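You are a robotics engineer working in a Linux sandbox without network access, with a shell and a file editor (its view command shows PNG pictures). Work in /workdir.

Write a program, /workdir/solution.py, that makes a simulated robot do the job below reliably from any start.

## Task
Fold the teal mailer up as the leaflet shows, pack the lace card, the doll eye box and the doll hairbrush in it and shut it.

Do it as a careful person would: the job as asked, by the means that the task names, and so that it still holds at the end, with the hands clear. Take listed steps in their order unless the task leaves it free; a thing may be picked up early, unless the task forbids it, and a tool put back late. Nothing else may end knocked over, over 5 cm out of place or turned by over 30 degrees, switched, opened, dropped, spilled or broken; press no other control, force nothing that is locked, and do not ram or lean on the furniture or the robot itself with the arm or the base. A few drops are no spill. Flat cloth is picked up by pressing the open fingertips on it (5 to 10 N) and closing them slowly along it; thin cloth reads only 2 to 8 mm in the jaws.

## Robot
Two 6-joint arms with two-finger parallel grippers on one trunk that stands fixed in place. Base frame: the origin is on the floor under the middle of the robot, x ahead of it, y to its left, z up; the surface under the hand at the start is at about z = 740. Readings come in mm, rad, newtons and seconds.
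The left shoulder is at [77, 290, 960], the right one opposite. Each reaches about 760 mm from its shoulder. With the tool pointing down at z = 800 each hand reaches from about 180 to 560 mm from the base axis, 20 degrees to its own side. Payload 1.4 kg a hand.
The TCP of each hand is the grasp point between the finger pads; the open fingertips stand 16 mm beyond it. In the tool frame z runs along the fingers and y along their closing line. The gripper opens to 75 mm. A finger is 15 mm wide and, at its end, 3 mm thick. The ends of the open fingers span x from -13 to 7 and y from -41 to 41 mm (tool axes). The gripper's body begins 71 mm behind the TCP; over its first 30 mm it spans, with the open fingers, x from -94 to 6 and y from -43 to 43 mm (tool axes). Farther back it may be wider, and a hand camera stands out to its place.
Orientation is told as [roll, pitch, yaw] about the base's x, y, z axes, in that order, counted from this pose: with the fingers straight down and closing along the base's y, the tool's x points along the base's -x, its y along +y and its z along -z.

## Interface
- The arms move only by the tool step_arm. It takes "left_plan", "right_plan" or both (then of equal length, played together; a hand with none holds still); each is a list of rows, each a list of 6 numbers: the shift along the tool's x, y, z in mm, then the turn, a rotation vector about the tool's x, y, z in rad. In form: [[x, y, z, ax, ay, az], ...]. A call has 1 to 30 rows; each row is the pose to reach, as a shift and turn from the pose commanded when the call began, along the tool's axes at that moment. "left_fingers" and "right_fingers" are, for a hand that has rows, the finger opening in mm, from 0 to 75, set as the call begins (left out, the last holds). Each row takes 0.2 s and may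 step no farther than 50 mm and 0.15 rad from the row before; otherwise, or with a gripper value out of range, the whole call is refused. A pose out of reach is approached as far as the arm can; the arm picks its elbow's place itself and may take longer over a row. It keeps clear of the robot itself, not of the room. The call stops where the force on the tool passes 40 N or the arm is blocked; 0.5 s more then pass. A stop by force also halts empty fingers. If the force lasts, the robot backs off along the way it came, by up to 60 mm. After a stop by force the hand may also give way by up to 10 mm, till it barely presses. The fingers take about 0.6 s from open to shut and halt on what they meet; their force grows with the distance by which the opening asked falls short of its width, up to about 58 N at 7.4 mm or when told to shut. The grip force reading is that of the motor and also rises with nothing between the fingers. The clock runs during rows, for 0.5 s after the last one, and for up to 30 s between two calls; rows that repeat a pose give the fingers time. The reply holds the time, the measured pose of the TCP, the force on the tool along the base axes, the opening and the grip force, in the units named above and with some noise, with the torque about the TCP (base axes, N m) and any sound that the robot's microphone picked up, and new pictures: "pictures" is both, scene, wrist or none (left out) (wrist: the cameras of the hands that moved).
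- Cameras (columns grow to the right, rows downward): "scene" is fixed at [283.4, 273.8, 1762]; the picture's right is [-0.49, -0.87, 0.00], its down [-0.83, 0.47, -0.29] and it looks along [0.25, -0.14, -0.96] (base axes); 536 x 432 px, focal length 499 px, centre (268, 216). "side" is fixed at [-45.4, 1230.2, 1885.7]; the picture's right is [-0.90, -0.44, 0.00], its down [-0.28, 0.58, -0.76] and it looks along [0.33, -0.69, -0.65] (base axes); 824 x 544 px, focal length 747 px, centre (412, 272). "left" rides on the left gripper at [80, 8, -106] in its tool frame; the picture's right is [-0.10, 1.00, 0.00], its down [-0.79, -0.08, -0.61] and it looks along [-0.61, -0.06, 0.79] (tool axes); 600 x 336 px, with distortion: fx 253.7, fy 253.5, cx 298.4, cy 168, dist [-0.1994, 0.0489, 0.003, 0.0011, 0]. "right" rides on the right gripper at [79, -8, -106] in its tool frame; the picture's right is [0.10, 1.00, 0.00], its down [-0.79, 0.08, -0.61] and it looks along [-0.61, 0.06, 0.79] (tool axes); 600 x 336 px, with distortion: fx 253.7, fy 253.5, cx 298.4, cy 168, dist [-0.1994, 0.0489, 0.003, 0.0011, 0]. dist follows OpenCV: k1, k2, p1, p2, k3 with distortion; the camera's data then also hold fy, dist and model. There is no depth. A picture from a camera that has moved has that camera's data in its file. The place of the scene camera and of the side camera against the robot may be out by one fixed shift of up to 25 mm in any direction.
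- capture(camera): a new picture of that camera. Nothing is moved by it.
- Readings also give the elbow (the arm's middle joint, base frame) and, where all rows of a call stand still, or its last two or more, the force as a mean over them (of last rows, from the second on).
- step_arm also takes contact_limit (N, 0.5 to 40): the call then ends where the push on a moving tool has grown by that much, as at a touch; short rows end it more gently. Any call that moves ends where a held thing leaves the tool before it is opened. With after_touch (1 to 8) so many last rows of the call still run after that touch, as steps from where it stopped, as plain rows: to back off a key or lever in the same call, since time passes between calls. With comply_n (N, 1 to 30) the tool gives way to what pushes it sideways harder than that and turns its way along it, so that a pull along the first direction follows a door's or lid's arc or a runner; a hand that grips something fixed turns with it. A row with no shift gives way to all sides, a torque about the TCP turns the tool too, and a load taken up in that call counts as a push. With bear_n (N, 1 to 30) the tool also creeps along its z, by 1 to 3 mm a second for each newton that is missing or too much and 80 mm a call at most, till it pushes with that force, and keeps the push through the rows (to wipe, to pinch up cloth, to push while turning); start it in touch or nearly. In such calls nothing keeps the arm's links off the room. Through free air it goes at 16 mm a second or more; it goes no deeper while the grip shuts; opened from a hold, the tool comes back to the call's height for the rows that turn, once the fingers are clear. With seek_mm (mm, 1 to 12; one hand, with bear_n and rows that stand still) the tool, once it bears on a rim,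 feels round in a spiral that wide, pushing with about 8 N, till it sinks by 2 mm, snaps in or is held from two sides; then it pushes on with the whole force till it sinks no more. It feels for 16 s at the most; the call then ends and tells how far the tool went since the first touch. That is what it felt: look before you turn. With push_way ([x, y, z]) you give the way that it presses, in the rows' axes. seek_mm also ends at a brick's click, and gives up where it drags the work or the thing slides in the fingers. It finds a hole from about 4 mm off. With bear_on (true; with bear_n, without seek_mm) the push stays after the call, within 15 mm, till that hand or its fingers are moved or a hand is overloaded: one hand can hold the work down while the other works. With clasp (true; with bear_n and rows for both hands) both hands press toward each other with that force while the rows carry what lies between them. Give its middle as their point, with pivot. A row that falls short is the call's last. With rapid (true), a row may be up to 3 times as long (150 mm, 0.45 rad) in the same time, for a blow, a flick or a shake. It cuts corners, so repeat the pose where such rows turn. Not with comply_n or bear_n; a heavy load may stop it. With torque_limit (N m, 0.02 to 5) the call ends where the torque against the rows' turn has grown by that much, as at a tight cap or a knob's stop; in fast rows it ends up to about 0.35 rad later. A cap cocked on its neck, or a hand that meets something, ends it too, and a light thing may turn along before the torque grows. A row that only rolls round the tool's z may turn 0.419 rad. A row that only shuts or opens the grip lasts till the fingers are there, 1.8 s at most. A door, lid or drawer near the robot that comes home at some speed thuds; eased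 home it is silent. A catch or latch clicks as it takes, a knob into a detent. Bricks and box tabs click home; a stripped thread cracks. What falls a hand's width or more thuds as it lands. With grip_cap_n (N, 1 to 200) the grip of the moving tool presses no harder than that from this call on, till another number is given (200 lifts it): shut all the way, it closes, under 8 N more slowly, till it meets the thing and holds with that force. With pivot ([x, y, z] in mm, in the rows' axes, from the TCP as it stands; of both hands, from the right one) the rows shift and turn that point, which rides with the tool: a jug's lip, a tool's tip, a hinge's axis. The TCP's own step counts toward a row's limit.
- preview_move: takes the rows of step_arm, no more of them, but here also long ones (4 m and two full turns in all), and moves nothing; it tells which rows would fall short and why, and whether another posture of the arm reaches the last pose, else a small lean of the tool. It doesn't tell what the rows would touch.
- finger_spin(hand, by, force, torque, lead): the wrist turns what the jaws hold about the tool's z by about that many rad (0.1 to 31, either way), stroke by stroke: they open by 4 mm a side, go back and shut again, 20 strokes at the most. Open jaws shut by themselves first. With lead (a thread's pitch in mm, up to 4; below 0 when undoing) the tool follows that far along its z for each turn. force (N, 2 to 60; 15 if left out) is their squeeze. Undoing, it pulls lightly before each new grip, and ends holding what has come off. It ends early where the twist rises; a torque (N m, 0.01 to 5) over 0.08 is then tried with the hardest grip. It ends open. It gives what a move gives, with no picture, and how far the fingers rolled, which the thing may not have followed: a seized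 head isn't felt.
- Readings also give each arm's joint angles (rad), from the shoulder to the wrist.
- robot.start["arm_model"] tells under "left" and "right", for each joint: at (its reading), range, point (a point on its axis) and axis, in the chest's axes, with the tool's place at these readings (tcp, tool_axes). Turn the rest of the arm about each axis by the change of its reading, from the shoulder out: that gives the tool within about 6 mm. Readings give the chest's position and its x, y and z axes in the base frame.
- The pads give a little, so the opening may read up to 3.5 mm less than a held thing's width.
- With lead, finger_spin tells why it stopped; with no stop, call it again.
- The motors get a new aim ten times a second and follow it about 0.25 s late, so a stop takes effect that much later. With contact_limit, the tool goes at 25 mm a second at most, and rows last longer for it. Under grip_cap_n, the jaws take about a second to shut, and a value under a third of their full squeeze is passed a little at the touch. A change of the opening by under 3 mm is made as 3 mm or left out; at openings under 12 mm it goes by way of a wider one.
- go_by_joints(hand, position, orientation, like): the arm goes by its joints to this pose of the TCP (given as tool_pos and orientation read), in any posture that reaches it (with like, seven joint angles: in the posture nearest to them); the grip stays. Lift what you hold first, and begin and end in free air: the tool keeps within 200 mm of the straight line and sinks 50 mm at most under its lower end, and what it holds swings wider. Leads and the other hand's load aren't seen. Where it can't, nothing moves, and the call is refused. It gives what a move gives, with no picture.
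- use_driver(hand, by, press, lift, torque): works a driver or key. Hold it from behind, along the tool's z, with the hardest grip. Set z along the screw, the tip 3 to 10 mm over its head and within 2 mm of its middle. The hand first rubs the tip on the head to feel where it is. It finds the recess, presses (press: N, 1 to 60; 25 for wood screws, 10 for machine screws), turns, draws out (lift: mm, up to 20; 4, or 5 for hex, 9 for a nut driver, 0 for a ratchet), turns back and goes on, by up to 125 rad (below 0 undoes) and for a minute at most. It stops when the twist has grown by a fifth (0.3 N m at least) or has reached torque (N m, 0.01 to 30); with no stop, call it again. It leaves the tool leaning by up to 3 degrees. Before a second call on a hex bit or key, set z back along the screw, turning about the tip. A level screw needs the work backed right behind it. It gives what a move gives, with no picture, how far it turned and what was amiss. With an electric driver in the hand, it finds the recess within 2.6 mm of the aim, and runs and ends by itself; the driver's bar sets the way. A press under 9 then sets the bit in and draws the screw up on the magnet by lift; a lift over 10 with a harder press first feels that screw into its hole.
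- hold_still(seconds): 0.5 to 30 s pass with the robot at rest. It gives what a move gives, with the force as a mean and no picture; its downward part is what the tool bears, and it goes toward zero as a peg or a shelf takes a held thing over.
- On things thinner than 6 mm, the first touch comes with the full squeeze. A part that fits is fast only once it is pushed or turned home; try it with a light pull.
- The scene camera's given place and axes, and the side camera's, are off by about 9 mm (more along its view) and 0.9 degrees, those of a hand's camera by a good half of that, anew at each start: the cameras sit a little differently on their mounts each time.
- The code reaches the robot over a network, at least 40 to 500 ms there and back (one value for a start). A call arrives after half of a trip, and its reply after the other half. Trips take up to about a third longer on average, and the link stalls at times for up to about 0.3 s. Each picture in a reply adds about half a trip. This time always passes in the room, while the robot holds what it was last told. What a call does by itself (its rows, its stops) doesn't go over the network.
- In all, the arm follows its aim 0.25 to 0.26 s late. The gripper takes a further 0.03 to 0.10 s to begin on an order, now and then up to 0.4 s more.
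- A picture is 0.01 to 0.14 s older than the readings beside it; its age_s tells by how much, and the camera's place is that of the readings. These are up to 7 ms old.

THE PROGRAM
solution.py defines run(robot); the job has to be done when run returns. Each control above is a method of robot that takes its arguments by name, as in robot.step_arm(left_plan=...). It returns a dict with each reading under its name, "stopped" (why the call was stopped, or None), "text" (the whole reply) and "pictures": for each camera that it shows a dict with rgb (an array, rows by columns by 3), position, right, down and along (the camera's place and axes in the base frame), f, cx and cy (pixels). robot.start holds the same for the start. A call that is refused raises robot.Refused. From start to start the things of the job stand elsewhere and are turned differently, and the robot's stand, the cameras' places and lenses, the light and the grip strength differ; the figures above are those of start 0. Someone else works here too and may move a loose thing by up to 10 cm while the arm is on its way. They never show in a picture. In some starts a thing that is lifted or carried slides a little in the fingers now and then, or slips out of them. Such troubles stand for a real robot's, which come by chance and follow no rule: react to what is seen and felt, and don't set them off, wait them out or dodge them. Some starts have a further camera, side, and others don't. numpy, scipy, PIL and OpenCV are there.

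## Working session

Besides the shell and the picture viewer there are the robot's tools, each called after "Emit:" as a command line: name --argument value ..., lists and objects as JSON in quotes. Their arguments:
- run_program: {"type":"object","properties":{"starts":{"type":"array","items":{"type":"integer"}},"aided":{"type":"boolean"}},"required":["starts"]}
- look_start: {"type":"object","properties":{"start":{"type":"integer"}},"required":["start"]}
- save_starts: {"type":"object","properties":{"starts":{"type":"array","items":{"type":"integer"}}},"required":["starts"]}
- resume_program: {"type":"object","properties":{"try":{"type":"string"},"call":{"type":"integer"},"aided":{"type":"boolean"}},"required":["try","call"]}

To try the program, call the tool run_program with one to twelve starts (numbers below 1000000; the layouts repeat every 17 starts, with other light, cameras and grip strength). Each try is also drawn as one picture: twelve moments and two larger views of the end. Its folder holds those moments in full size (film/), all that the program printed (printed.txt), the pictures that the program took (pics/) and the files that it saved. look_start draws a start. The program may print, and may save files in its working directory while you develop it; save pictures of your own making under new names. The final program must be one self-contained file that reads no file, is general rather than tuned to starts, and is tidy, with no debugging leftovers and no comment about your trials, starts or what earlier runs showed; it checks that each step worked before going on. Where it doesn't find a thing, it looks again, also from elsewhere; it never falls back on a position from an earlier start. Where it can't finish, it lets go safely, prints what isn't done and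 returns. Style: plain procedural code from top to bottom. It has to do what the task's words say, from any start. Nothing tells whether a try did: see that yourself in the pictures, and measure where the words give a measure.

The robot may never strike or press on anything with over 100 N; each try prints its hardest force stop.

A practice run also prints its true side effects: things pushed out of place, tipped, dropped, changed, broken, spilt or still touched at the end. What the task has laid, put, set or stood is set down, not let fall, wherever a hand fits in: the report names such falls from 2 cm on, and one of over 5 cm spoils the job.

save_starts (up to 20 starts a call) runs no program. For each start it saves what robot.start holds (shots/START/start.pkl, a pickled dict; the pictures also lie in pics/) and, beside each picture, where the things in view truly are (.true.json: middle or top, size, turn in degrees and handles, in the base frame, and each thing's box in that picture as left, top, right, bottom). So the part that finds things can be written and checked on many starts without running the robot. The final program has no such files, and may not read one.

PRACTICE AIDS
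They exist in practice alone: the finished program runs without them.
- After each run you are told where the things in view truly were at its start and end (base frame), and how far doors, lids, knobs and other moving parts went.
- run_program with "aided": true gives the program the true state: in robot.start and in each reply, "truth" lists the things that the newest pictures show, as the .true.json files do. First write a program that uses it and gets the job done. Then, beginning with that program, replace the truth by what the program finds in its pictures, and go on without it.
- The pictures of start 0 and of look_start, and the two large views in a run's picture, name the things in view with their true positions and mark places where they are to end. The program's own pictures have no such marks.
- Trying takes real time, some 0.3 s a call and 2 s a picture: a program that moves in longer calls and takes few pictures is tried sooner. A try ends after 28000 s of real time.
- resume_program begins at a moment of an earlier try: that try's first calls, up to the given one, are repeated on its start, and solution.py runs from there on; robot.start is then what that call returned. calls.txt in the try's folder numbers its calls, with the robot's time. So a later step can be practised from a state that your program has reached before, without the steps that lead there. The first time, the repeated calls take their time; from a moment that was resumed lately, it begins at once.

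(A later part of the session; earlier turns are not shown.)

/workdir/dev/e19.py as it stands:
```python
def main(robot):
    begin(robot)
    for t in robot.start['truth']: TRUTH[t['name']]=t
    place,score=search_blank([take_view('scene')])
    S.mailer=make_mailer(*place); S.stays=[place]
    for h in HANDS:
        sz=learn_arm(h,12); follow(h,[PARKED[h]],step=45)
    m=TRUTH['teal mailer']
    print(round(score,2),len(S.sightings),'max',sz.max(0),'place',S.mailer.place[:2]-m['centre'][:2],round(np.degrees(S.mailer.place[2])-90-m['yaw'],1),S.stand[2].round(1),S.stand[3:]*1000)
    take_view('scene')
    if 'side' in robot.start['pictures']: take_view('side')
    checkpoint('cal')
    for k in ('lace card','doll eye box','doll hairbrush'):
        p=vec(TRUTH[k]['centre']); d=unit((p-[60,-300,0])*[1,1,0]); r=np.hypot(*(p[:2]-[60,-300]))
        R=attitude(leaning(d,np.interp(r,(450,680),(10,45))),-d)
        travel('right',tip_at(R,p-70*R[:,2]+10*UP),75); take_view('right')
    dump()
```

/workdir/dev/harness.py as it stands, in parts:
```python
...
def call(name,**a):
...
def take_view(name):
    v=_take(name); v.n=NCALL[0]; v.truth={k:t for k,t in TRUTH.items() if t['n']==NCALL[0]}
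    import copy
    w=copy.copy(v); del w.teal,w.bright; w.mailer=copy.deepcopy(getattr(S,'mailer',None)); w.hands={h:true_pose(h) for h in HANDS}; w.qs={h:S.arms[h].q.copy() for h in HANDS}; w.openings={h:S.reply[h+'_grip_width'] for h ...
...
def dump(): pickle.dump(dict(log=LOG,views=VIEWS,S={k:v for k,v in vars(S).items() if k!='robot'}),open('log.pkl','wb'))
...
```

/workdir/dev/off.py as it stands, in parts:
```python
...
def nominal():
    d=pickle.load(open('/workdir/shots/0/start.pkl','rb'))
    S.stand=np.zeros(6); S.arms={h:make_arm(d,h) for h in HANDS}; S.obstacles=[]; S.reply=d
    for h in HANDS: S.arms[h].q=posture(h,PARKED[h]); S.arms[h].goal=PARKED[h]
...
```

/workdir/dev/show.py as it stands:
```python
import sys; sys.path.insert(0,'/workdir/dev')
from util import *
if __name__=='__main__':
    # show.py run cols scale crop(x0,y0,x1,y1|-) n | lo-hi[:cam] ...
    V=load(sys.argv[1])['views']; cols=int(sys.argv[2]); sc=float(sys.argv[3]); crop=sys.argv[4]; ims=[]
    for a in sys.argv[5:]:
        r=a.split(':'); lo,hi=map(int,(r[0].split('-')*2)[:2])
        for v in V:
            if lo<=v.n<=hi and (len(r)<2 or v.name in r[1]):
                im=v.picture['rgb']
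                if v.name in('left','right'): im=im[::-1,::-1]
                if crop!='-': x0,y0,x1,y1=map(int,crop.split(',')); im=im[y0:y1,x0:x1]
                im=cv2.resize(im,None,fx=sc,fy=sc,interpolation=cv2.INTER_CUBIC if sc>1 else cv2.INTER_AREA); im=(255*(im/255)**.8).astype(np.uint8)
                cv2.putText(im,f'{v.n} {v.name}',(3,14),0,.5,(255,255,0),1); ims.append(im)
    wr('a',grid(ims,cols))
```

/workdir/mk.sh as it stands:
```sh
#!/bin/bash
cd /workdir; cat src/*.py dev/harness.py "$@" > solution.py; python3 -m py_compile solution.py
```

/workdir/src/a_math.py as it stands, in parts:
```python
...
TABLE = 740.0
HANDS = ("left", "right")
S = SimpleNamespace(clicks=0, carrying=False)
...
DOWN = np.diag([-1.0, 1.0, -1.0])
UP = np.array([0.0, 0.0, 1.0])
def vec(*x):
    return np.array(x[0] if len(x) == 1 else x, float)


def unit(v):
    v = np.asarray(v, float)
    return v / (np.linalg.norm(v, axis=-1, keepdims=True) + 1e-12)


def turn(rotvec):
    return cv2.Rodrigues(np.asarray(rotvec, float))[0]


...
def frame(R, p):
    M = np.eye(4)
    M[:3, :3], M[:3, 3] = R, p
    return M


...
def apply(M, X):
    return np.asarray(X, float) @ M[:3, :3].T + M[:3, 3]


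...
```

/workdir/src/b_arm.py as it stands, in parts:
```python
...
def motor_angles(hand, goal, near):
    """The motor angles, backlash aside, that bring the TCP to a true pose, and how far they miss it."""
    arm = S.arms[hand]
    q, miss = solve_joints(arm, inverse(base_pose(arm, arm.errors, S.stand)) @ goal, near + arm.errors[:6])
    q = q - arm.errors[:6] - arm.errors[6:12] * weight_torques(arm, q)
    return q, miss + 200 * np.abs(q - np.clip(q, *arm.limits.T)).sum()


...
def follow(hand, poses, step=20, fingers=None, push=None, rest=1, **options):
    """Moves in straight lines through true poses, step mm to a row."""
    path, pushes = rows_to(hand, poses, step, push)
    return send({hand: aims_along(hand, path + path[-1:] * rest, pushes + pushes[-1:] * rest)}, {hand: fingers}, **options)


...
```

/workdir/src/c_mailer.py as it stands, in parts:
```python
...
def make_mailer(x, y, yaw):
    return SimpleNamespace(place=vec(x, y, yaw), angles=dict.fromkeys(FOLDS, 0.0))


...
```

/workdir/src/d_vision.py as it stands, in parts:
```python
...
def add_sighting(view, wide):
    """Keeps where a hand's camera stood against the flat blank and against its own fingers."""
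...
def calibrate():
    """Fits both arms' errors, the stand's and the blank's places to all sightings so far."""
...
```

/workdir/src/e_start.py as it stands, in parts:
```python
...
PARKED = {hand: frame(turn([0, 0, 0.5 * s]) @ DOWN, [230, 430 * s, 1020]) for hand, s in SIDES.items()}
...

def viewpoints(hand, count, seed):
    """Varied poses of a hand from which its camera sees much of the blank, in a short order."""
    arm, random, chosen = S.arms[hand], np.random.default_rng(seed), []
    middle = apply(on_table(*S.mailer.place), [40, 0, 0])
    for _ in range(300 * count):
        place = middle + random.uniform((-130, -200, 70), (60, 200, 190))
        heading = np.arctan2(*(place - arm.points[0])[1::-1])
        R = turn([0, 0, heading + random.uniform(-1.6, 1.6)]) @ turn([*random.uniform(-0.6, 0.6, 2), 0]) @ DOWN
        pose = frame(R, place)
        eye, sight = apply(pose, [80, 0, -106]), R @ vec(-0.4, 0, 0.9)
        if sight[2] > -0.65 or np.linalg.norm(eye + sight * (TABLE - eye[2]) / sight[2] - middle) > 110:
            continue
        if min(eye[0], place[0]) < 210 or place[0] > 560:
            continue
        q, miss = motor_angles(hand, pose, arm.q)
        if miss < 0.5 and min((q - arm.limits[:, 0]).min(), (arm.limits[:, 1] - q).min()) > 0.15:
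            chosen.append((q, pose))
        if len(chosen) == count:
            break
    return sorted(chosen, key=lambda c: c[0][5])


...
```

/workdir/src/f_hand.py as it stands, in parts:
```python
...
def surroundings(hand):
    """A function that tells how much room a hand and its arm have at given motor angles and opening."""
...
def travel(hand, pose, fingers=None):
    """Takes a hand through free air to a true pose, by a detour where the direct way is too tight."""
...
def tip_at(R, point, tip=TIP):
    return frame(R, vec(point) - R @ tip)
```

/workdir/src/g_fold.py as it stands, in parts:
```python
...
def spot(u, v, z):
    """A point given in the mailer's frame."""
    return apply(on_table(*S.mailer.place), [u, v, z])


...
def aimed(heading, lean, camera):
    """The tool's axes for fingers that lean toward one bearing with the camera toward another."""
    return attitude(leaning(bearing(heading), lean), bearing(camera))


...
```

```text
truly, at the end (base frame, mm): teal mailer middle [358.0, 182.0, 741.0], turned -101.0 degrees; lace card middle [587.0, -33.0, 748.0], turned 124.0 degrees; teal mailer inside top [362.0, 181.0, 743.0], turned -101.0 degrees; doll eye box middle [625.0, -129.0, 748.0], turned -101.0 degrees; doll hairbrush middle [439.0, -142.0, 748.0], turned 34.0 degrees; pinned hair strip middle [335.0, -546.0, 756.0], turned 0.0 degrees; teal mailer left front ear middle [287.0, 321.0, 741.0], turned to -0.0 degrees (shut 90.0, open 0.0); pinned hair strip middle [391.0, -546.0, 756.0], turned 0.0 degrees; teal mailer left inner wall middle [400.0, 392.0, 741.0], turned to 0.0 degrees (shut 90.0, open 0.0); pinned hair strip middle [335.0, -258.0, 756.0], turned 180.0 degrees; teal mailer left wall top middle [392.0, 353.0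, 741.0], turned to 0.0 degrees (shut 90.0, open 0.0); teal mailer left outer wall middle [385.0, 314.0, 741.0], turned to 0.0 degrees (shut 90.0, open 0.0); pinned hair strip middle [391.0, -258.0, 756.0], turned -180.0 degrees; pinned hair strip middle [447.0, -546.0, 756.0], turned 0.0 degrees; teal mailer front wall middle [262.0, 201.0, 741.0], turned to 0.0 degrees (shut 90.0, open 0.0); pinned hair strip middle [447.0, -258.0, 756.0], turned -180.0 degrees
truly, parts that move: teal mailer front wall turns from 90 (shut) to 0 (open) degrees: 0 at the start, 0 to 0 on the way, 0 at the end; teal mailer left outer wall turns from 90 (shut) to 0 (open) degrees: 0 at the start, 0 to 0 on the way, 0 at the end; teal mailer back wall turns from 90 (shut) to 0 (open) degrees: -0 at the start, -0 to -0 on the way, -0 at the end; teal mailer left front ear turns from 90 (shut) to 0 (open) degrees: -0 at the start, -0 to -0 on the way, -0 at the end; teal mailer left wall top turns from 90 (shut) to 0 (open) degrees: 0 at the start, 0 to 0 on the way, 0 at the end; teal mailer left back ear turns from 90 (shut) to 0 (open) degrees: 0 at the start, 0 to 0 on the way, 0 at the end; teal mailer right outer wall turns from 90 (shut) to 0 (open) degrees: 0 at the start, 0 to 0 on the way, 0 at the end; teal mailer right front ear turns from 90 (shut) to 0 (open) degrees: -0 at the start, -0 to -0 on the way, -0 at the end
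real 2 cpu 0
Traceback (most recent call last):
  File "solution.py", line 1403, in run
    try: main(robot)
         ~~~~^^^^^^^
  File "solution.py", line 1424, in main
    place,score=search_blank([take_view('scene')])
                              ~~~~~~~~~^^^^^^^^^
  File "solution.py", line 1382, in take_view
    v=_take(name); v.n=NCALL[0]; v.truth={k:t for k,t in TRUTH.items() if t['n']==NCALL[0]}
                                                                          ~^^^^^
KeyError: 'n'

start 9: the program crashed; ended at 7 s after 5 calls; force stops 0; side effects: none; picture: runs/057_start9/film.png
truly, at the start (base frame, mm): teal mailer middle [433.0, 156.0, 741.0], turned -84.0 degrees; lace card middle [368.0, -194.0, 748.0], turned -175.0 degrees; teal mailer inside top [437.0, 157.0, 743.0], turned -84.0 degrees; doll eye box middle [521.0, -173.0, 748.0], turned -14.0 degrees; doll hairbrush middle [681.0, -121.0, 748.0], turned -73.0 degrees; pinned hair strip middle [385.0, -308.0, 756.0], turned 180.0 degrees; pinned hair strip middle [441.0, -308.0, 756.0], turned -180.0 degrees; teal mailer front wall middle [336.0, 146.0, 741.0], turned to 0.0 degrees (shut 90.0, open 0.0); teal mailer right front ear middle [350.0, 24.0, 741.0], turned to -0.0 degrees (shut 90.0, open 0.0); pinned hair strip middle [497.0, -308.0, 756.0], turned -180.0 degrees; teal mailer right inner wall middle [456.0, -56.0, 741.0], turned to 0.0 degrees (shut 90.0, open 0.0); teal mailer left front ear middle [324.0, 268.0, 741.0], turned to -0.0 degrees (shut 90.0, open 0.0); teal mailer right wall top middle [452.0, -17.0, 741.0], turned to 0.0 degrees (shut 90.0, open 0.0); teal mailer right outer wall middle [448.0, 22.0, 741.0], turned to -0.0 degrees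 (shut 90.0, open 0.0); pinned hair strip middle [553.0, -308.0, 756.0], turned -180.0 degrees; teal mailer left outer wall middle [419.0, 291.0, 741.0], turned to 0.0 degrees (shut 90.0, open 0.0)
truly, at the end (base frame, mm): teal mailer middle [433.0, 156.0, 741.0], turned -84.0 degrees; lace card middle [368.0, -194.0, 748.0], turned -175.0 degrees; teal mailer inside top [437.0, 157.0, 743.0], turned -84.0 degrees; doll eye box middle [521.0, -173.0, 748.0], turned -14.0 degrees; doll hairbrush middle [681.0, -121.0, 748.0], turned -73.0 degrees; pinned hair strip middle [385.0, -308.0, 756.0], turned 180.0 degrees; teal mailer left front ear middle [324.0, 268.0, 741.0], turned to -0.0 degrees (shut 90.0, open 0.0); teal mailer left inner wall middle [411.0, 369.0, 741.0], turned to 0.0 degrees (shut 90.0, open 0.0); pinned hair strip middle [385.0, -596.0, 756.0], turned 0.0 degrees; teal mailer left wall top middle [415.0, 330.0, 741.0], turned to 0.0 degrees (shut 90.0, open 0.0); pinned hair strip middle [441.0, -308.0, 756.0], turned -180.0 degrees; teal mailer left outer wall middle [419.0, 291.0, 741.0], turned to 0.0 degrees (shut 90.0, open 0.0); pinned hair strip middle [441.0, -596.0, 756.0], turned 0.0 degrees; pinned hair strip middle [497.0, -308.0, 756.0], turned -180.0 degrees; pinned hair strip middle [497.0, -596.0, 756.0], turned 0.0 degrees; teal mailer front wall middle [336.0, 146.0, 741.0], turned to 0.0 degrees (shut 90.0, open 0.0)
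truly, parts that move: teal mailer front wall turns from 90 (shut) to 0 (open) degrees: 0 at the start, 0 to 0 on the way, 0 at the end; teal mailer right front ear turns from 90 (shut) to 0 (open) degrees: -0 at the start, -0 to -0 on the way, -0 at the end; teal mailer right inner wall turns from 90 (shut) to 0 (open) degrees: 0 at the start, 0 to 0 on the way, 0 at the end; teal mailer left front ear turns from 90 (shut) to 0 (open) degrees: -0 at the start, -0 to -0 on the way, -0 at the end; teal mailer right wall top turns from 90 (shut) to 0 (open) degrees: 0 at the start, 0 to 0 on the way, 0 at the end; teal mailer right outer wall turns from 90 (shut) to 0 (open) degrees: -0 at the start, -0 to -0 on the way, -0 at the end; teal mailer left outer wall turns from 90 (shut) to 0 (open) degrees: 0 at the start, 0 to 0 on the way, 0 at the end; teal mailer left inner wall turns from 90 (shut) to 0 (open) degrees: 0 at the start, 0 to 0 on the way, 0 at the end
real 2 cpu 0
Traceback (most recent call last):
  File "solution.py", line 1403, in run
    try: main(robot)
         ~~~~^^^^^^^
  File "solution.py", line 1424, in main
    place,score=search_blank([take_view('scene')])
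                              ~~~~~~~~~^^^^^^^^^
  File "solution.py", line 1382, in take_view
    v=_take(name); v.n=NCALL[0]; v.truth={k:t for k,t in TRUTH.items() if t['n']==NCALL[0]}
                                                                          ~^^^^^
KeyError: 'n'

start 11: the program crashed; ended at 7 s after 5 calls; force stops 0; side effects: none; picture: runs/057_start11/film.png
truly, at the start (base frame, mm): teal mailer middle [431.0, 143.0, 741.0], turned -113.0 degrees; lace card middle [478.0, -139.0, 748.0], turned -8.0 degrees; teal mailer inside top [434.0, 141.0, 743.0], turned -113.0 degrees; doll eye box middle [678.0, -121.0, 748.0], turned 117.0 degrees; doll hairbrush middle [604.0, -234.0, 748.0], turned -163.0 degrees; teal mailer right front ear middle [293.0, 69.0, 741.0], turned to -0.0 degrees (shut 90.0, open 0.0); teal mailer front wall middle [341.0, 182.0, 741.0], turned to 0.0 degrees (shut 90.0, open 0.0); pinned hair strip middle [385.0, -308.0, 756.0], turned 180.0 degrees; teal mailer right outer wall middle [377.0, 19.0, 741.0], turned to -0.0 degrees (shut 90.0, open 0.0); teal mailer right inner wall middle [346.0, -54.0, 741.0], turned to 0.0 degrees (shut 90.0, open 0.0); pinned hair strip middle [441.0, -308.0, 756.0], turned -180.0 degrees; teal mailer right wall top middle [361.0, -18.0, 741.0], turned to 0.0 degrees (shut 90.0, open 0.0); pinned hair strip middle [497.0, -308.0, 756.0], turned -180.0 degrees; teal mailer left front ear middle [390.0, 294.0, 741.0], turned to -0.0 degrees (shut 90.0, open 0.0); teal mailer right back ear middle [471.0, -8.0, 741.0], turned to 0.0 degrees (shut 90.0, open 0.0); teal mailer back wall middle [521.0, 104.0, 741.0], turned to -0.0 degrees (shut 90.0, open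 0.0)
truly, at the end (base frame, mm): teal mailer middle [431.0, 143.0, 741.0], turned -113.0 degrees; lace card middle [478.0, -139.0, 748.0], turned -8.0 degrees; teal mailer inside top [434.0, 141.0, 743.0], turned -113.0 degrees; doll eye box middle [678.0, -121.0, 748.0], turned 117.0 degrees; doll hairbrush middle [604.0, -234.0, 748.0], turned -163.0 degrees; pinned hair strip middle [385.0, -308.0, 756.0], turned 180.0 degrees; pinned hair strip middle [385.0, -596.0, 756.0], turned 0.0 degrees; pinned hair strip middle [441.0, -308.0, 756.0], turned -180.0 degrees; teal mailer left front ear middle [390.0, 294.0, 741.0], turned to -0.0 degrees (shut 90.0, open 0.0); pinned hair strip middle [441.0, -596.0, 756.0], turned 0.0 degrees; pinned hair strip middle [497.0, -308.0, 756.0], turned -180.0 degrees; teal mailer front wall middle [341.0, 182.0, 741.0], turned to 0.0 degrees (shut 90.0, open 0.0); pinned hair strip middle [497.0, -596.0, 756.0], turned 0.0 degrees; teal mailer left wall top middle [500.0, 304.0, 741.0], turned to 0.0 degrees (shut 90.0, open 0.0); teal mailer left inner wall middle [515.0, 340.0, 741.0], turned to 0.0 degrees (shut 90.0, open 0.0); teal mailer left outer wall middle [484.0, 267.0, 741.0], turned to 0.0 degrees (shut 90.0, open 0.0)
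truly, parts that move: teal mailer right front ear turns from 90 (shut) to 0 (open) degrees: -0 at the start, -0 to -0 on the way, -0 at the end; teal mailer front wall turns from 90 (shut) to 0 (open) degrees: 0 at the start, 0 to 0 on the way, 0 at the end; teal mailer right outer wall turns from 90 (shut) to 0 (open) degrees: -0 at the start, -0 to -0 on the way, -0 at the end; teal mailer right inner wall turns from 90 (shut) to 0 (open) degrees: 0 at the start, 0 to 0 on the way, 0 at the end; teal mailer right wall top turns from 90 (shut) to 0 (open) degrees: 0 at the start, 0 to 0 on the way, 0 at the end; teal mailer left front ear turns from 90 (shut) to 0 (open) degrees: -0 at the start, -0 to -0 on the way, -0 at the end; teal mailer right back ear turns from 90 (shut) to 0 (open) degrees: 0 at the start, 0 to 0 on the way, 0 at the end; teal mailer back wall turns from 90 (shut) to 0 (open) degrees: -0 at the start, -0 to -0 on the way, -0 at the end
real 3 cpu 0
Traceback (most recent call last):
  File "solution.py", line 1403, in run
    try: main(robot)
         ~~~~^^^^^^^
  File "solution.py", line 1424, in main
    place,score=search_blank([take_view('scene')])
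                              ~~~~~~~~~^^^^^^^^^
  File "solution.py", line 1382, in take_view
    v=_take(name); v.n=NCALL[0]; v.truth={k:t for k,t in TRUTH.items() if t['n']==NCALL[0]}
                                                                          ~^^^^^
KeyError: 'n'

start 12: the program crashed; ended at 6 s after 5 calls; force stops 0; side effects: none; picture: runs/057_start12/film.png
truly, at the start (base frame, mm): teal mailer middle [407.0, 8.0, 741.0], turned -77.0 degrees; lace card middle [377.0, -324.0, 748.0], turned 111.0 degrees; teal mailer inside top [411.0, 9.0, 743.0], turned -77.0 degrees; doll eye box middle [564.0, -299.0, 748.0], turned 157.0 degrees; doll hairbrush middle [640.0, -166.0, 748.0], turned -87.0 degrees; teal mailer left front ear middle [285.0, 106.0, 741.0], turned to -0.0 degrees (shut 90.0, open 0.0); teal mailer front wall middle [312.0, -14.0, 741.0], turned to 0.0 degrees (shut 90.0, open 0.0); teal mailer left outer wall middle [376.0, 140.0, 741.0], turned to 0.0 degrees (shut 90.0, open 0.0); teal mailer left wall top middle [367.0, 179.0, 741.0], turned to 0.0 degrees (shut 90.0, open 0.0); teal mailer right front ear middle [340.0, -133.0, 741.0], turned to -0.0 degrees (shut 90.0, open 0.0); teal mailer left inner wall middle [358.0, 217.0, 741.0], turned to 0.0 degrees (shut 90.0, open 0.0); teal mailer left back ear middle [473.0, 149.0, 741.0], turned to 0.0 degrees (shut 90.0, open 0.0); teal mailer back wall middle [502.0, 30.0, 741.0], turned to -0.0 degrees (shut 90.0, open 0.0); pinned hair strip middle [385.0, -408.0, 756.0], turned -180.0 degrees; teal mailer right outer wall middle [437.0, -123.0, 741.0], turned to -0.0 degrees (shut 90.0, open 0.0); pinned hair strip middle [441.0, -408.0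, 756.0], turned -180.0 degrees
truly, at the end (base frame, mm): teal mailer middle [407.0, 8.0, 741.0], turned -77.0 degrees; lace card middle [377.0, -324.0, 748.0], turned 111.0 degrees; teal mailer inside top [411.0, 9.0, 743.0], turned -77.0 degrees; doll eye box middle [564.0, -299.0, 748.0], turned 157.0 degrees; doll hairbrush middle [640.0, -166.0, 748.0], turned -87.0 degrees; pinned hair strip middle [385.0, -408.0, 756.0], turned -180.0 degrees; pinned hair strip middle [441.0, -408.0, 756.0], turned -180.0 degrees; pinned hair strip middle [497.0, -407.0, 756.0], turned -180.0 degrees; teal mailer left inner wall middle [358.0, 217.0, 741.0], turned to 0.0 degrees (shut 90.0, open 0.0); teal mailer left wall top middle [367.0, 179.0, 741.0], turned to 0.0 degrees (shut 90.0, open 0.0); pinned hair strip middle [385.0, -696.0, 756.0], turned 0.0 degrees; pinned hair strip middle [553.0, -407.0, 756.0], turned -180.0 degrees; teal mailer right front ear middle [340.0, -133.0, 741.0], turned to -0.0 degrees (shut 90.0, open 0.0); teal mailer right inner wall middle [455.0, -200.0, 741.0], turned to 0.0 degrees (shut 90.0, open 0.0); pinned hair strip middle [441.0, -696.0, 756.0], turned 0.0 degrees; teal mailer left outer wall middle [376.0, 140.0, 741.0], turned to 0.0 degrees (shut 90.0, open 0.0)
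truly, parts that move: teal mailer left front ear turns from 90 (shut) to 0 (open) degrees: -0 at the start, -0 to -0 on the way, -0 at the end; teal mailer front wall turns from 90 (shut) to 0 (open) degrees: 0 at the start, 0 to 0 on the way, 0 at the end; teal mailer left outer wall turns from 90 (shut) to 0 (open) degrees: 0 at the start, 0 to 0 on the way, 0 at the end; teal mailer left wall top turns from 90 (shut) to 0 (open) degrees: 0 at the start, 0 to 0 on the way, 0 at the end; teal mailer right front ear turns from 90 (shut) to 0 (open) degrees: -0 at the start, -0 to -0 on the way, -0 at the end; teal mailer left inner wall turns from 90 (shut) to 0 (open) degrees: 0 at the start, 0 to 0 on the way, 0 at the end; teal mailer left back ear turns from 90 (shut) to 0 (open) degrees: 0 at the start, 0 to 0 on the way, 0 at the end; teal mailer back wall turns from 90 (shut) to 0 (open) degrees: -0 at the start, -0 to -0 on the way, -0 at the end
real 3 cpu 0
Traceback (most recent call last):
  File "solution.py", line 1403, in run
    try: main(robot)
         ~~~~^^^^^^^
  File "solution.py", line 1424, in main
    place,score=search_blank([take_view('scene')])
                              ~~~~~~~~~^^^^^^^^^
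  File "solution.py", line 1382, in take_view
    v=_take(name); v.n=NCALL[0]; v.truth={k:t for k,t in TRUTH.items() if t['n']==NCALL[0]}
                                                                          ~^^^^^
KeyError: 'n'

start 14: the program crashed; ended at 6 s after 5 calls; force stops 0; side effects: none; picture: runs/057_start14/film.png
truly, at the start (base frame, mm): teal mailer middle [334.0, 241.0, 741.0], turned -64.0 degrees; lace card middle [502.0, -90.0, 748.0], turned -128.0 degrees; teal mailer inside top [338.0, 243.0, 743.0], turned -64.0 degrees; doll eye box middle [297.0, -42.0, 748.0], turned 153.0 degrees; doll hairbrush middle [609.0, 21.0, 748.0], turned -164.0 degrees; pinned hair strip middle [285.0, -496.0, 756.0], turned 0.0 degrees; pinned hair strip middle [341.0, -496.0, 756.0], turned 0.0 degrees; teal mailer front wall middle [247.0, 198.0, 741.0], turned to 0.0 degrees (shut 90.0, open 0.0); pinned hair strip middle [397.0, -496.0, 756.0], turned 0.0 degrees; teal mailer back wall middle [422.0, 285.0, 741.0], turned to -0.0 degrees (shut 90.0, open 0.0); teal mailer right outer wall middle [394.0, 120.0, 741.0], turned to -0.0 degrees (shut 90.0, open 0.0); teal mailer right front ear middle [302.0, 89.0, 741.0], turned to -0.0 degrees (shut 90.0, open 0.0); teal mailer left outer wall middle [275.0, 363.0, 741.0], turned to 0.0 degrees (shut 90.0, open 0.0); teal mailer left front ear middle [193.0, 309.0, 741.0], turned to -0.0 degrees (shut 90.0, open 0.0); pinned hair strip middle [453.0, -496.0, 756.0], turned 0.0 degrees; teal mailer right back ear middle [475.0, 174.0, 741.0], turned to 0.0 degrees (shut 90.0, open 0.0)
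truly, at the end (base frame, mm): teal mailer middle [334.0, 241.0, 741.0], turned -64.0 degrees; lace card middle [502.0, -90.0, 748.0], turned -128.0 degrees; teal mailer inside top [338.0, 243.0, 743.0], turned -64.0 degrees; doll eye box middle [297.0, -42.0, 748.0], turned 153.0 degrees; doll hairbrush middle [609.0, 21.0, 748.0], turned -164.0 degrees; pinned hair strip middle [285.0, -496.0, 756.0], turned 0.0 degrees; teal mailer left inner wall middle [240.0, 434.0, 741.0], turned to 0.0 degrees (shut 90.0, open 0.0); teal mailer left wall top middle [257.0, 398.0, 741.0], turned to 0.0 degrees (shut 90.0, open 0.0); teal mailer left outer wall middle [275.0, 363.0, 741.0], turned to 0.0 degrees (shut 90.0, open 0.0); pinned hair strip middle [341.0, -496.0, 756.0], turned 0.0 degrees; teal mailer left front ear middle [193.0, 309.0, 741.0], turned to -0.0 degrees (shut 90.0, open 0.0); teal mailer left back ear middle [367.0, 394.0, 741.0], turned to 0.0 degrees (shut 90.0, open 0.0); pinned hair strip middle [397.0, -496.0, 756.0], turned 0.0 degrees; pinned hair strip middle [285.0, -208.0, 756.0], turned -180.0 degrees; pinned hair strip middle [453.0, -496.0, 756.0], turned 0.0 degrees; pinned hair strip middle [341.0, -208.0, 756.0], turned -180.0 degrees
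truly, parts that move: teal mailer front wall turns from 90 (shut) to 0 (open) degrees: 0 at the start, 0 to 0 on the way, 0 at the end; teal mailer back wall turns from 90 (shut) to 0 (open) degrees: -0 at the start, -0 to -0 on the way, -0 at the end; teal mailer right outer wall turns from 90 (shut) to 0 (open) degrees: -0 at the start, -0 to -0 on the way, -0 at the end; teal mailer right front ear turns from 90 (shut) to 0 (open) degrees: -0 at the start, -0 to -0 on the way, -0 at the end; teal mailer left outer wall turns from 90 (shut) to 0 (open) degrees: 0 at the start, 0 to 0 on the way, 0 at the end; teal mailer left front ear turns from 90 (shut) to 0 (open) degrees: -0 at the start, -0 to -0 on the way, -0 at the end; teal mailer right back ear turns from 90 (shut) to 0 (open) degrees: 0 at the start, 0 to 0 on the way, 0 at the end; teal mailer left inner wall turns from 90 (shut) to 0 (open) degrees: 0 at the start, 0 to 0 on the way, 0 at the end
real 3 cpu 0
Traceback (most recent call last):
  File "solution.py", line 1403, in run
    try: main(robot)
         ~~~~^^^^^^^
  File "solution.py", line 1424, in main
    place,score=search_blank([take_view('scene')])
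                              ~~~~~~~~~^^^^^^^^^
  File "solution.py", line 1382, in take_view
    v=_take(name); v.n=NCALL[0]; v.truth={k:t for k,t in TRUTH.items() if t['n']==NCALL[0]}
                                                                          ~^^^^^
KeyError: 'n'

start 15: the program crashed; ended at 6 s after 5 calls; force stops 0; side effects: none; picture: runs/057_start15/film.png
truly, at the start (base frame, mm): teal mailer middle [361.0, 55.0, 741.0], turned -68.0 degrees; lace card middle [251.0, -179.0, 748.0], turned -71.0 degrees; teal mailer inside top [365.0, 56.0, 743.0], turned -68.0 degrees; doll eye box middle [597.0, -77.0, 748.0], turned -12.0 degrees; doll hairbrush middle [566.0, -165.0, 748.0], turned -91.0 degrees; teal mailer right front ear middle [318.0, -96.0, 741.0], turned to -0.0 degrees (shut 90.0, open 0.0); teal mailer left front ear middle [225.0, 131.0, 741.0], turned to -0.0 degrees (shut 90.0, open 0.0); teal mailer front wall middle [271.0, 18.0, 741.0], turned to 0.0 degrees (shut 90.0, open 0.0); pinned hair strip middle [285.0, -308.0, 756.0], turned 180.0 degrees; pinned hair strip middle [341.0, -308.0, 756.0], turned -180.0 degrees; teal mailer left outer wall middle [310.0, 180.0, 741.0], turned to 0.0 degrees (shut 90.0, open 0.0); teal mailer right wall top middle [428.0, -107.0, 741.0], turned to 0.0 degrees (shut 90.0, open 0.0); teal mailer right inner wall middle [442.0, -143.0, 741.0], turned to 0.0 degrees (shut 90.0, open 0.0); teal mailer right outer wall middle [412.0, -70.0, 741.0], turned to -0.0 degrees (shut 90.0, open 0.0); pinned hair strip middle [397.0, -308.0, 756.0], turned -180.0 degrees; teal mailer left wall top middle [295.0, 216.0, 741.0], turned to 0.0 degrees (shut 90.0,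 open 0.0)
truly, at the end (base frame, mm): teal mailer middle [361.0, 55.0, 741.0], turned -68.0 degrees; lace card middle [251.0, -179.0, 748.0], turned -71.0 degrees; teal mailer inside top [365.0, 56.0, 743.0], turned -68.0 degrees; doll eye box middle [597.0, -77.0, 748.0], turned -12.0 degrees; doll hairbrush middle [566.0, -165.0, 748.0], turned -91.0 degrees; pinned hair strip middle [285.0, -308.0, 756.0], turned 180.0 degrees; pinned hair strip middle [341.0, -308.0, 756.0], turned -180.0 degrees; pinned hair strip middle [285.0, -596.0, 756.0], turned 0.0 degrees; pinned hair strip middle [397.0, -308.0, 756.0], turned -180.0 degrees; pinned hair strip middle [341.0, -596.0, 756.0], turned 0.0 degrees; teal mailer left inner wall middle [280.0, 253.0, 741.0], turned to 0.0 degrees (shut 90.0, open 0.0); pinned hair strip middle [397.0, -596.0, 756.0], turned 0.0 degrees; teal mailer left wall top middle [295.0, 216.0, 741.0], turned to 0.0 degrees (shut 90.0, open 0.0); pinned hair strip middle [453.0, -308.0, 756.0], turned -180.0 degrees; pinned hair strip middle [453.0, -596.0, 756.0], turned 0.0 degrees; teal mailer left outer wall middle [310.0, 180.0, 741.0], turned to 0.0 degrees (shut 90.0, open 0.0)
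truly, parts that move: teal mailer right front ear turns from 90 (shut) to 0 (open) degrees: -0 at the start, -0 to -0 on the way, -0 at the end; teal mailer left front ear turns from 90 (shut) to 0 (open) degrees: -0 at the start, -0 to -0 on the way, -0 at the end; teal mailer front wall turns from 90 (shut) to 0 (open) degrees: 0 at the start, 0 to 0 on the way, 0 at the end; teal mailer left outer wall turns from 90 (shut) to 0 (open) degrees: 0 at the start, 0 to 0 on the way, 0 at the end; teal mailer right wall top turns from 90 (shut) to 0 (open) degrees: 0 at the start, 0 to 0 on the way, 0 at the end; teal mailer right inner wall turns from 90 (shut) to 0 (open) degrees: 0 at the start, 0 to 0 on the way, 0 at the end; teal mailer right outer wall turns from 90 (shut) to 0 (open) degrees: -0 at the start, -0 to -0 on the way, -0 at the end; teal mailer left wall top turns from 90 (shut) to 0 (open) degrees: 0 at the start, 0 to 0 on the way, 0 at the end
real 2 cpu 0
Traceback (most recent call last):
  File "solution.py", line 1403, in run
    try: main(robot)
         ~~~~^^^^^^^
  File "solution.py", line 1424, in main
    place,score=search_blank([take_view('scene')])
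                              ~~~~~~~~~^^^^^^^^^
  File "solution.py", line 1382, in take_view
    v=_take(name); v.n=NCALL[0]; v.truth={k:t for k,t in TRUTH.items() if t['n']==NCALL[0]}
                                                                          ~^^^^^
KeyError: 'n'

start 16: the program crashed; ended at 7 s after 5 calls; force stops 0; side effects: none; picture: runs/057_start16/film.png
truly, at the start (base frame, mm): teal mailer middle [369.0, 112.0, 741.0], turned -122.0 degrees; lace card middle [321.0, -270.0, 748.0], turned 26.0 degrees; teal mailer inside top [372.0, 110.0, 743.0], turned -122.0 degrees; doll eye box middle [355.0, -187.0, 748.0], turned -105.0 degrees; doll hairbrush middle [542.0, -216.0, 748.0], turned -110.0 degrees; teal mailer right front ear middle [222.0, 58.0, 741.0], turned to -0.0 degrees (shut 90.0, open 0.0); teal mailer right outer wall middle [298.0, -3.0, 741.0], turned to -0.0 degrees (shut 90.0, open 0.0); teal mailer right wall top middle [277.0, -37.0, 741.0], turned to 0.0 degrees (shut 90.0, open 0.0); teal mailer right inner wall middle [256.0, -70.0, 741.0], turned to 0.0 degrees (shut 90.0, open 0.0); teal mailer front wall middle [285.0, 163.0, 741.0], turned to 0.0 degrees (shut 90.0, open 0.0); teal mailer right back ear middle [387.0, -43.0, 741.0], turned to 0.0 degrees (shut 90.0, open 0.0); pinned hair strip middle [341.0, -358.0, 756.0], turned -180.0 degrees; pinned hair strip middle [397.0, -358.0, 756.0], turned -180.0 degrees; teal mailer right lid wing middle [474.0, -87.0, 741.0], turned to 0.0 degrees (shut 90.0, open 0.0); pinned hair strip middle [285.0, -358.0, 756.0], turned 180.0 degrees; teal mailer back wall middle [452.0, 61.0, 741.0], turned to -0.0 degrees (shut 90.0, open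 0.0)
truly, at the end (base frame, mm): teal mailer middle [369.0, 112.0, 741.0], turned -122.0 degrees; lace card middle [321.0, -270.0, 748.0], turned 26.0 degrees; teal mailer inside top [372.0, 110.0, 743.0], turned -122.0 degrees; doll eye box middle [355.0, -187.0, 748.0], turned -105.0 degrees; doll hairbrush middle [542.0, -216.0, 748.0], turned -110.0 degrees; pinned hair strip middle [285.0, -358.0, 756.0], turned 180.0 degrees; pinned hair strip middle [341.0, -358.0, 756.0], turned -180.0 degrees; pinned hair strip middle [397.0, -358.0, 756.0], turned -180.0 degrees; pinned hair strip middle [285.0, -646.0, 756.0], turned 0.0 degrees; teal mailer left front ear middle [350.0, 267.0, 741.0], turned to -0.0 degrees (shut 90.0, open 0.0); pinned hair strip middle [341.0, -646.0, 756.0], turned 0.0 degrees; pinned hair strip middle [453.0, -358.0, 756.0], turned -180.0 degrees; pinned hair strip middle [397.0, -646.0, 756.0], turned 0.0 degrees; pinned hair strip middle [509.0, -358.0, 756.0], turned -180.0 degrees; teal mailer front wall middle [285.0, 163.0, 741.0], turned to 0.0 degrees (shut 90.0, open 0.0); pinned hair strip middle [453.0, -646.0, 756.0], turned 0.0 degrees
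truly, parts that move: teal mailer right front ear turns from 90 (shut) to 0 (open) degrees: -0 at the start, -0 to -0 on the way, -0 at the end; teal mailer right outer wall turns from 90 (shut) to 0 (open) degrees: -0 at the start, -0 to -0 on the way, -0 at the end; teal mailer right wall top turns from 90 (shut) to 0 (open) degrees: 0 at the start, 0 to 0 on the way, 0 at the end; teal mailer right inner wall turns from 90 (shut) to 0 (open) degrees: 0 at the start, 0 to 0 on the way, 0 at the end; teal mailer front wall turns from 90 (shut) to 0 (open) degrees: 0 at the start, 0 to 0 on the way, 0 at the end; teal mailer right back ear turns from 90 (shut) to 0 (open) degrees: 0 at the start, 0 to 0 on the way, 0 at the end; teal mailer right lid wing turns from 90 (shut) to 0 (open) degrees: 0 at the start, 0 to 0 on the way, 0 at the end; teal mailer back wall turns from 90 (shut) to 0 (open) degrees: -0 at the start, -0 to -0 on the way, -0 at the end
real 3 cpu 0
Traceback (most recent call last):
  File "solution.py", line 1403, in run
    try: main(robot)
         ~~~~^^^^^^^
  File "solution.py", line 1424, in main
    place,score=search_blank([take_view('scene')])
                              ~~~~~~~~~^^^^^^^^^
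  File "solution.py", line 1382, in take_view
    v=_take(name); v.n=NCALL[0]; v.truth={k:t for k,t in TRUTH.items() if t['n']==NCALL[0]}
                                                                          ~^^^^^
KeyError: 'n'
```

```bash
cd /workdir && rm -rf runs/057_* && sed -i "s/TRUTH\[t\['name'\]\]=t/TRUTH[t['name']]=dict(t,n=0)/" dev/e19.py && ./mk.sh dev/e19.py
```

```text
(no output)
```

Emit:
run_program --starts '[14]' --aided true

```text
start 14: the program crashed; ended at 66 s after 44 calls; force stops 0; side effects: none; picture: runs/058_start14/film.png
truly, at the start (base frame, mm): teal mailer middle [334.0, 241.0, 741.0], turned -64.0 degrees; lace card middle [502.0, -90.0, 748.0], turned -128.0 degrees; teal mailer inside top [338.0, 243.0, 743.0], turned -64.0 degrees; doll eye box middle [297.0, -42.0, 748.0], turned 153.0 degrees; doll hairbrush middle [609.0, 21.0, 748.0], turned -164.0 degrees; pinned hair strip middle [285.0, -496.0, 756.0], turned 0.0 degrees; pinned hair strip middle [341.0, -496.0, 756.0], turned 0.0 degrees; teal mailer front wall middle [247.0, 198.0, 741.0], turned to 0.0 degrees (shut 90.0, open 0.0); pinned hair strip middle [397.0, -496.0, 756.0], turned 0.0 degrees; teal mailer back wall middle [422.0, 285.0, 741.0], turned to -0.0 degrees (shut 90.0, open 0.0); teal mailer right outer wall middle [394.0, 120.0, 741.0], turned to -0.0 degrees (shut 90.0, open 0.0); teal mailer right front ear middle [302.0, 89.0, 741.0], turned to -0.0 degrees (shut 90.0, open 0.0); teal mailer left outer wall middle [275.0, 363.0, 741.0], turned to 0.0 degrees (shut 90.0, open 0.0); teal mailer left front ear middle [193.0, 309.0, 741.0], turned to -0.0 degrees (shut 90.0, open 0.0); pinned hair strip middle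 [453.0, -496.0, 756.0], turned 0.0 degrees; teal mailer right back ear middle [475.0, 174.0, 741.0], turned to 0.0 degrees (shut 90.0, open 0.0)
truly, at the end (base frame, mm): teal mailer middle [334.0, 241.0, 741.0], turned -64.0 degrees; lace card middle [502.0, -90.0, 748.0], turned -128.0 degrees; teal mailer inside top [338.0, 243.0, 743.0], turned -64.0 degrees; doll eye box middle [297.0, -42.0, 748.0], turned 153.0 degrees; doll hairbrush middle [609.0, 21.0, 748.0], turned -164.0 degrees; teal mailer right front ear middle [302.0, 89.0, 741.0], turned to -0.0 degrees (shut 90.0, open 0.0); teal mailer front wall middle [247.0, 198.0, 741.0], turned to 0.0 degrees (shut 90.0, open 0.0); teal mailer right outer wall middle [394.0, 120.0, 741.0], turned to -0.0 degrees (shut 90.0, open 0.0); teal mailer right wall top middle [411.0, 84.0, 741.0], turned to 0.0 degrees (shut 90.0, open 0.0); teal mailer right inner wall middle [429.0, 49.0, 741.0], turned to 0.0 degrees (shut 90.0, open 0.0); teal mailer left front ear middle [193.0, 309.0, 741.0], turned to -0.0 degrees (shut 90.0, open 0.0); teal mailer right back ear middle [475.0, 174.0, 741.0], turned to 0.0 degrees (shut 90.0, open 0.0); teal mailer back wall middle [422.0, 285.0, 741.0], turned to -0.0 degrees (shut 90.0, open 0.0); teal mailer left outer wall middle [275.0, 363.0, 741.0], turned to 0.0 degrees (shut 90.0, open 0.0); teal mailer left wall top middle [257.0, 398.0, 741.0], turned to 0.0 degrees (shut 90.0, open 0.0); teal mailer left back ear middle [367.0, 394.0, 741.0], turned to 0.0 degrees (shut 90.0, open 0.0)
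truly, parts that move: teal mailer front wall turns from 90 (shut) to 0 (open) degrees: 0 at the start, 0 to 0 on the way, 0 at the end; teal mailer back wall turns from 90 (shut) to 0 (open) degrees: -0 at the start, -0 to -0 on the way, -0 at the end; teal mailer right outer wall turns from 90 (shut) to 0 (open) degrees: -0 at the start, -0 to -0 on the way, -0 at the end; teal mailer right front ear turns from 90 (shut) to 0 (open) degrees: -0 at the start, -0 to -0 on the way, -0 at the end; teal mailer left outer wall turns from 90 (shut) to 0 (open) degrees: 0 at the start, 0 to 0 on the way, 0 at the end; teal mailer left front ear turns from 90 (shut) to 0 (open) degrees: -0 at the start, -0 to -0 on the way, -0 at the end; teal mailer right back ear turns from 90 (shut) to 0 (open) degrees: 0 at the start, 0 to 0 on the way, 0 at the end; teal mailer left inner wall turns from 90 (shut) to 0 (open) degrees: 0 at the start, 0 to 0 on the way, 0 at the end
  REACH 43 right  an: row 25 (row 25: the arm would meet the robot's body; short by 27.0 mm and 0.087 rad)
real 28 cpu 4
Traceback (most recent call last):
  File "solution.py", line 1403, in run
    try: main(robot)
         ~~~~^^^^^^^
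  File "solution.py", line 1427, in main
    sz=learn_arm(h,12); follow(h,[PARKED[h]],step=45)
  File "solution.py", line 719, in learn_arm
    swing(hand, q, fingers=75 * (number % 2))
    ~~~~~^^^^^^^^^^^^^^^^^^^^^^^^^^^^^^^^^^^^
  File "solution.py", line 712, in swing
    send({hand: [arm.q + (q - arm.q) * min(i / n, 1) for i in range(1, n + 3)]}, {hand: fingers})
    ~~~~^^^^^^^^^^^^^^^^^^^^^^^^^^^^^^^^^^^^^^^^^^^^^^^^^^^^^^^^^^^^^^^^^^^^^^^^^^^^^^^^^^^^^^^^^
  File "solution.py", line 240, in send
    raise Trouble(f"the {hand} arm was held back")
<run_path>.Trouble: the right arm was held back
```

```bash
cd /workdir && python3 - <<'E'
import re
s=open('src/e_start.py').read()
a=s.index('def viewpoints'); 
s=s[:a]+'''def viewpoints(hand, count):
    """Varied poses of a hand from which its camera sees much of the blank, in a short order."""
    arm, room, random, chosen = S.arms[hand], surroundings(hand), np.random.default_rng(len(S.sightings)), []
    middle = spot(40, 0, 0)
    middle = middle + unit(arm.points[0] - middle) * (1, 1, 0) * np.clip(np.hypot(*(arm.points[0] - middle)[:2]) - 510, 0, 130)
    for _ in range(300 * count):
        place = middle + random.uniform((-130, -200, 70), (60, 200, 190))
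        heading = np.arctan2(*(place - arm.points[0])[1::-1])
        R = turn([0, 0, heading + random.uniform(-1.6, 1.6)]) @ turn([*random.uniform(-0.6, 0.6, 2), 0]) @ DOWN
        pose = frame(R, place)
        eye, sight = apply(pose, [80, 0, -106]), R @ vec(-0.4, 0, 0.9)
        if sight[2] > -0.65 or np.linalg.norm(eye + sight * (TABLE - eye[2]) / sight[2] - middle) > 110 or place[0] > 560:
            continue
        q, miss = motor_angles(hand, pose, arm.q)
        if miss < 0.5 and min((q - arm.limits[:, 0]).min(), (arm.limits[:, 1] - q).min()) > 0.15 and room(q, 75) > 35:
            chosen.append((q[5], pose))
        if len(chosen) == count:
            break
    return [pose for _, pose in sorted(chosen, key=lambda c: c[0])]


def learn_arm(hand, count):
    """Looks at the flat blank from many poses and calibrates the arm by it."""
    for number, pose in enumerate(viewpoints(hand, count)):
        travel(hand, pose, 75 * (number % 2))
        call("hold_still", seconds=0.5)
        known = sum(s.hand == hand for s in S.sightings)
        if add_sighting(take_view(hand), wide=known < 4) and known in (0, 1, 3):
            calibrate()
    travel(hand, PARKED[hand], 75)
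    return calibrate()
'''
open('src/e_start.py','w').write(s)
s=open('dev/e19.py').read().replace("; follow(h,[PARKED[h]],step=45)","")
s=s.replace("take_view('right')\n","take_view('right')\n        travel('right',tip_at(R,p-25*R[:,2]+10*UP),75); take_view('right')\n")
s=s.replace("    dump()\n","""    for x,y,l in ((330,-120,0),(470,-150,12),(470,-300,12)):
        travel('right',frame(aimed(0-np.degrees(S.mailer.place[2]),l,180-np.degrees(S.mailer.place[2])),[x,y,960]),0); take_view('right')
""")
open('dev/e19.py','w').write(s)
E
./mk.sh dev/e19.py; cat > tmp/t.py <<'E'
exec(open('/workdir/dev/off.py').read())
nominal()
for pl in ((334,241,.45),(411,272,-.4),(407,8,.2),(392,100,0)):
    S.mailer=make_mailer(*pl); S.sightings=[]
    for h in HANDS:
        t=time.time(); P=viewpoints(h,12); print(pl,h,len(P),vec([p[:3,3] for p in P]).min(0),vec([p[:3,3] for p in P]).max(0),round(time.time()-t,1))
E
python3 tmp/t.py
```

```text
(334, 241, 0.45) left 12 [297.  166.3 813.4] [413.6 352.2 927.6] 0.1
(334, 241, 0.45) right 12 [231.  -34.2 814.9] [346.6  97.7 929.6] 3.3
(411, 272, -0.4) left 12 [351.5 164.3 813.4] [485.3 350.2 927.6] 0.1
(411, 272, -0.4) right 12 [259.9 -25.5 814.9] [408.3  97.4 929.6] 1.5
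(407, 8, 0.2) left 12 [342.1 -76.1 813.4] [502.1 171.7 922.1] 0.2
(407, 8, 0.2) right 12 [ 330.2 -155.9  813.4] [484.9  20.2 914.3] 0.3
(392, 100, 0) left 12 [327.9   7.9 813.4] [487.9 225.3 929.6] 0.1
(392, 100, 0) right 12 [292.5 -97.1 814.9] [457.3  30.  914.3] 0.5
```

Emit:
run_program --starts '[14]' --aided true

```text
start 14: the program ran to its end; ended at 145 s after 100 calls; force stops 0; side effects: none; picture: runs/059_start14/film.png
truly, at the start (base frame, mm): teal mailer middle [334.0, 241.0, 741.0], turned -64.0 degrees; lace card middle [502.0, -90.0, 748.0], turned -128.0 degrees; teal mailer inside top [338.0, 243.0, 743.0], turned -64.0 degrees; doll eye box middle [297.0, -42.0, 748.0], turned 153.0 degrees; doll hairbrush middle [609.0, 21.0, 748.0], turned -164.0 degrees; pinned hair strip middle [285.0, -496.0, 756.0], turned 0.0 degrees; pinned hair strip middle [341.0, -496.0, 756.0], turned 0.0 degrees; teal mailer front wall middle [247.0, 198.0, 741.0], turned to 0.0 degrees (shut 90.0, open 0.0); pinned hair strip middle [397.0, -496.0, 756.0], turned 0.0 degrees; teal mailer back wall middle [422.0, 285.0, 741.0], turned to -0.0 degrees (shut 90.0, open 0.0); teal mailer right outer wall middle [394.0, 120.0, 741.0], turned to -0.0 degrees (shut 90.0, open 0.0); teal mailer right front ear middle [302.0, 89.0, 741.0], turned to -0.0 degrees (shut 90.0, open 0.0); teal mailer left outer wall middle [275.0, 363.0, 741.0], turned to 0.0 degrees (shut 90.0, open 0.0); teal mailer left front ear middle [193.0, 309.0, 741.0], turned to -0.0 degrees (shut 90.0, open 0.0); pinned hair strip middle [453.0, -496.0, 756.0], turned 0.0 degrees; teal mailer right back ear middle [475.0, 174.0, 741.0], turned to 0.0 degrees (shut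 90.0, open 0.0)
truly, at the end (base frame, mm): teal mailer middle [334.0, 241.0, 741.0], turned -64.0 degrees; lace card middle [502.0, -90.0, 748.0], turned -128.0 degrees; teal mailer inside top [338.0, 243.0, 743.0], turned -64.0 degrees; doll eye box middle [297.0, -42.0, 748.0], turned 153.0 degrees; doll hairbrush middle [609.0, 21.0, 748.0], turned -164.0 degrees; pinned hair strip middle [453.0, -208.0, 756.0], turned -180.0 degrees; pinned hair strip middle [509.0, -207.0, 756.0], turned -180.0 degrees; pinned hair strip middle [397.0, -208.0, 756.0], turned -180.0 degrees; pinned hair strip middle [565.0, -207.0, 756.0], turned -180.0 degrees; pinned hair strip middle [341.0, -208.0, 756.0], turned -180.0 degrees; leaflet middle [696.0, -352.0, 873.0], turned -90.0 degrees; pinned hair strip middle [453.0, -496.0, 756.0], turned 0.0 degrees; pinned hair strip middle [509.0, -496.0, 756.0], turned 0.0 degrees; teal mailer left inner wall middle [240.0, 434.0, 741.0], turned to 0.0 degrees (shut 90.0, open 0.0); teal mailer left wall top middle [257.0, 398.0, 741.0], turned to 0.0 degrees (shut 90.0, open 0.0); pinned hair strip middle [285.0, -208.0, 756.0], turned -180.0 degrees
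truly, parts that move: teal mailer front wall turns from 90 (shut) to 0 (open) degrees: 0 at the start, 0 to 0 on the way, 0 at the end; teal mailer back wall turns from 90 (shut) to 0 (open) degrees: -0 at the start, -0 to -0 on the way, -0 at the end; teal mailer right outer wall turns from 90 (shut) to 0 (open) degrees: -0 at the start, -0 to -0 on the way, -0 at the end; teal mailer right front ear turns from 90 (shut) to 0 (open) degrees: -0 at the start, -0 to -0 on the way, -0 at the end; teal mailer left outer wall turns from 90 (shut) to 0 (open) degrees: 0 at the start, 0 to 0 on the way, 0 at the end; teal mailer left front ear turns from 90 (shut) to 0 (open) degrees: -0 at the start, -0 to -0 on the way, -0 at the end; teal mailer right back ear turns from 90 (shut) to 0 (open) degrees: 0 at the start, 0 to 0 on the way, 0 at the end; teal mailer left inner wall turns from 90 (shut) to 0 (open) degrees: 0 at the start, 0 to 0 on the way, 0 at the end
0.99 24 max [3.6 1.3] place [-0.7 -4.7] -0.4 -1.8 [  1.3 -16.4   0. ]
CHECKPOINT cal call 82 t 120.1
real 70 cpu 7
```

```bash
cd /workdir && python3 dev/show.py 59 3 0.9 - 79-100
```

```text
(no output)
```

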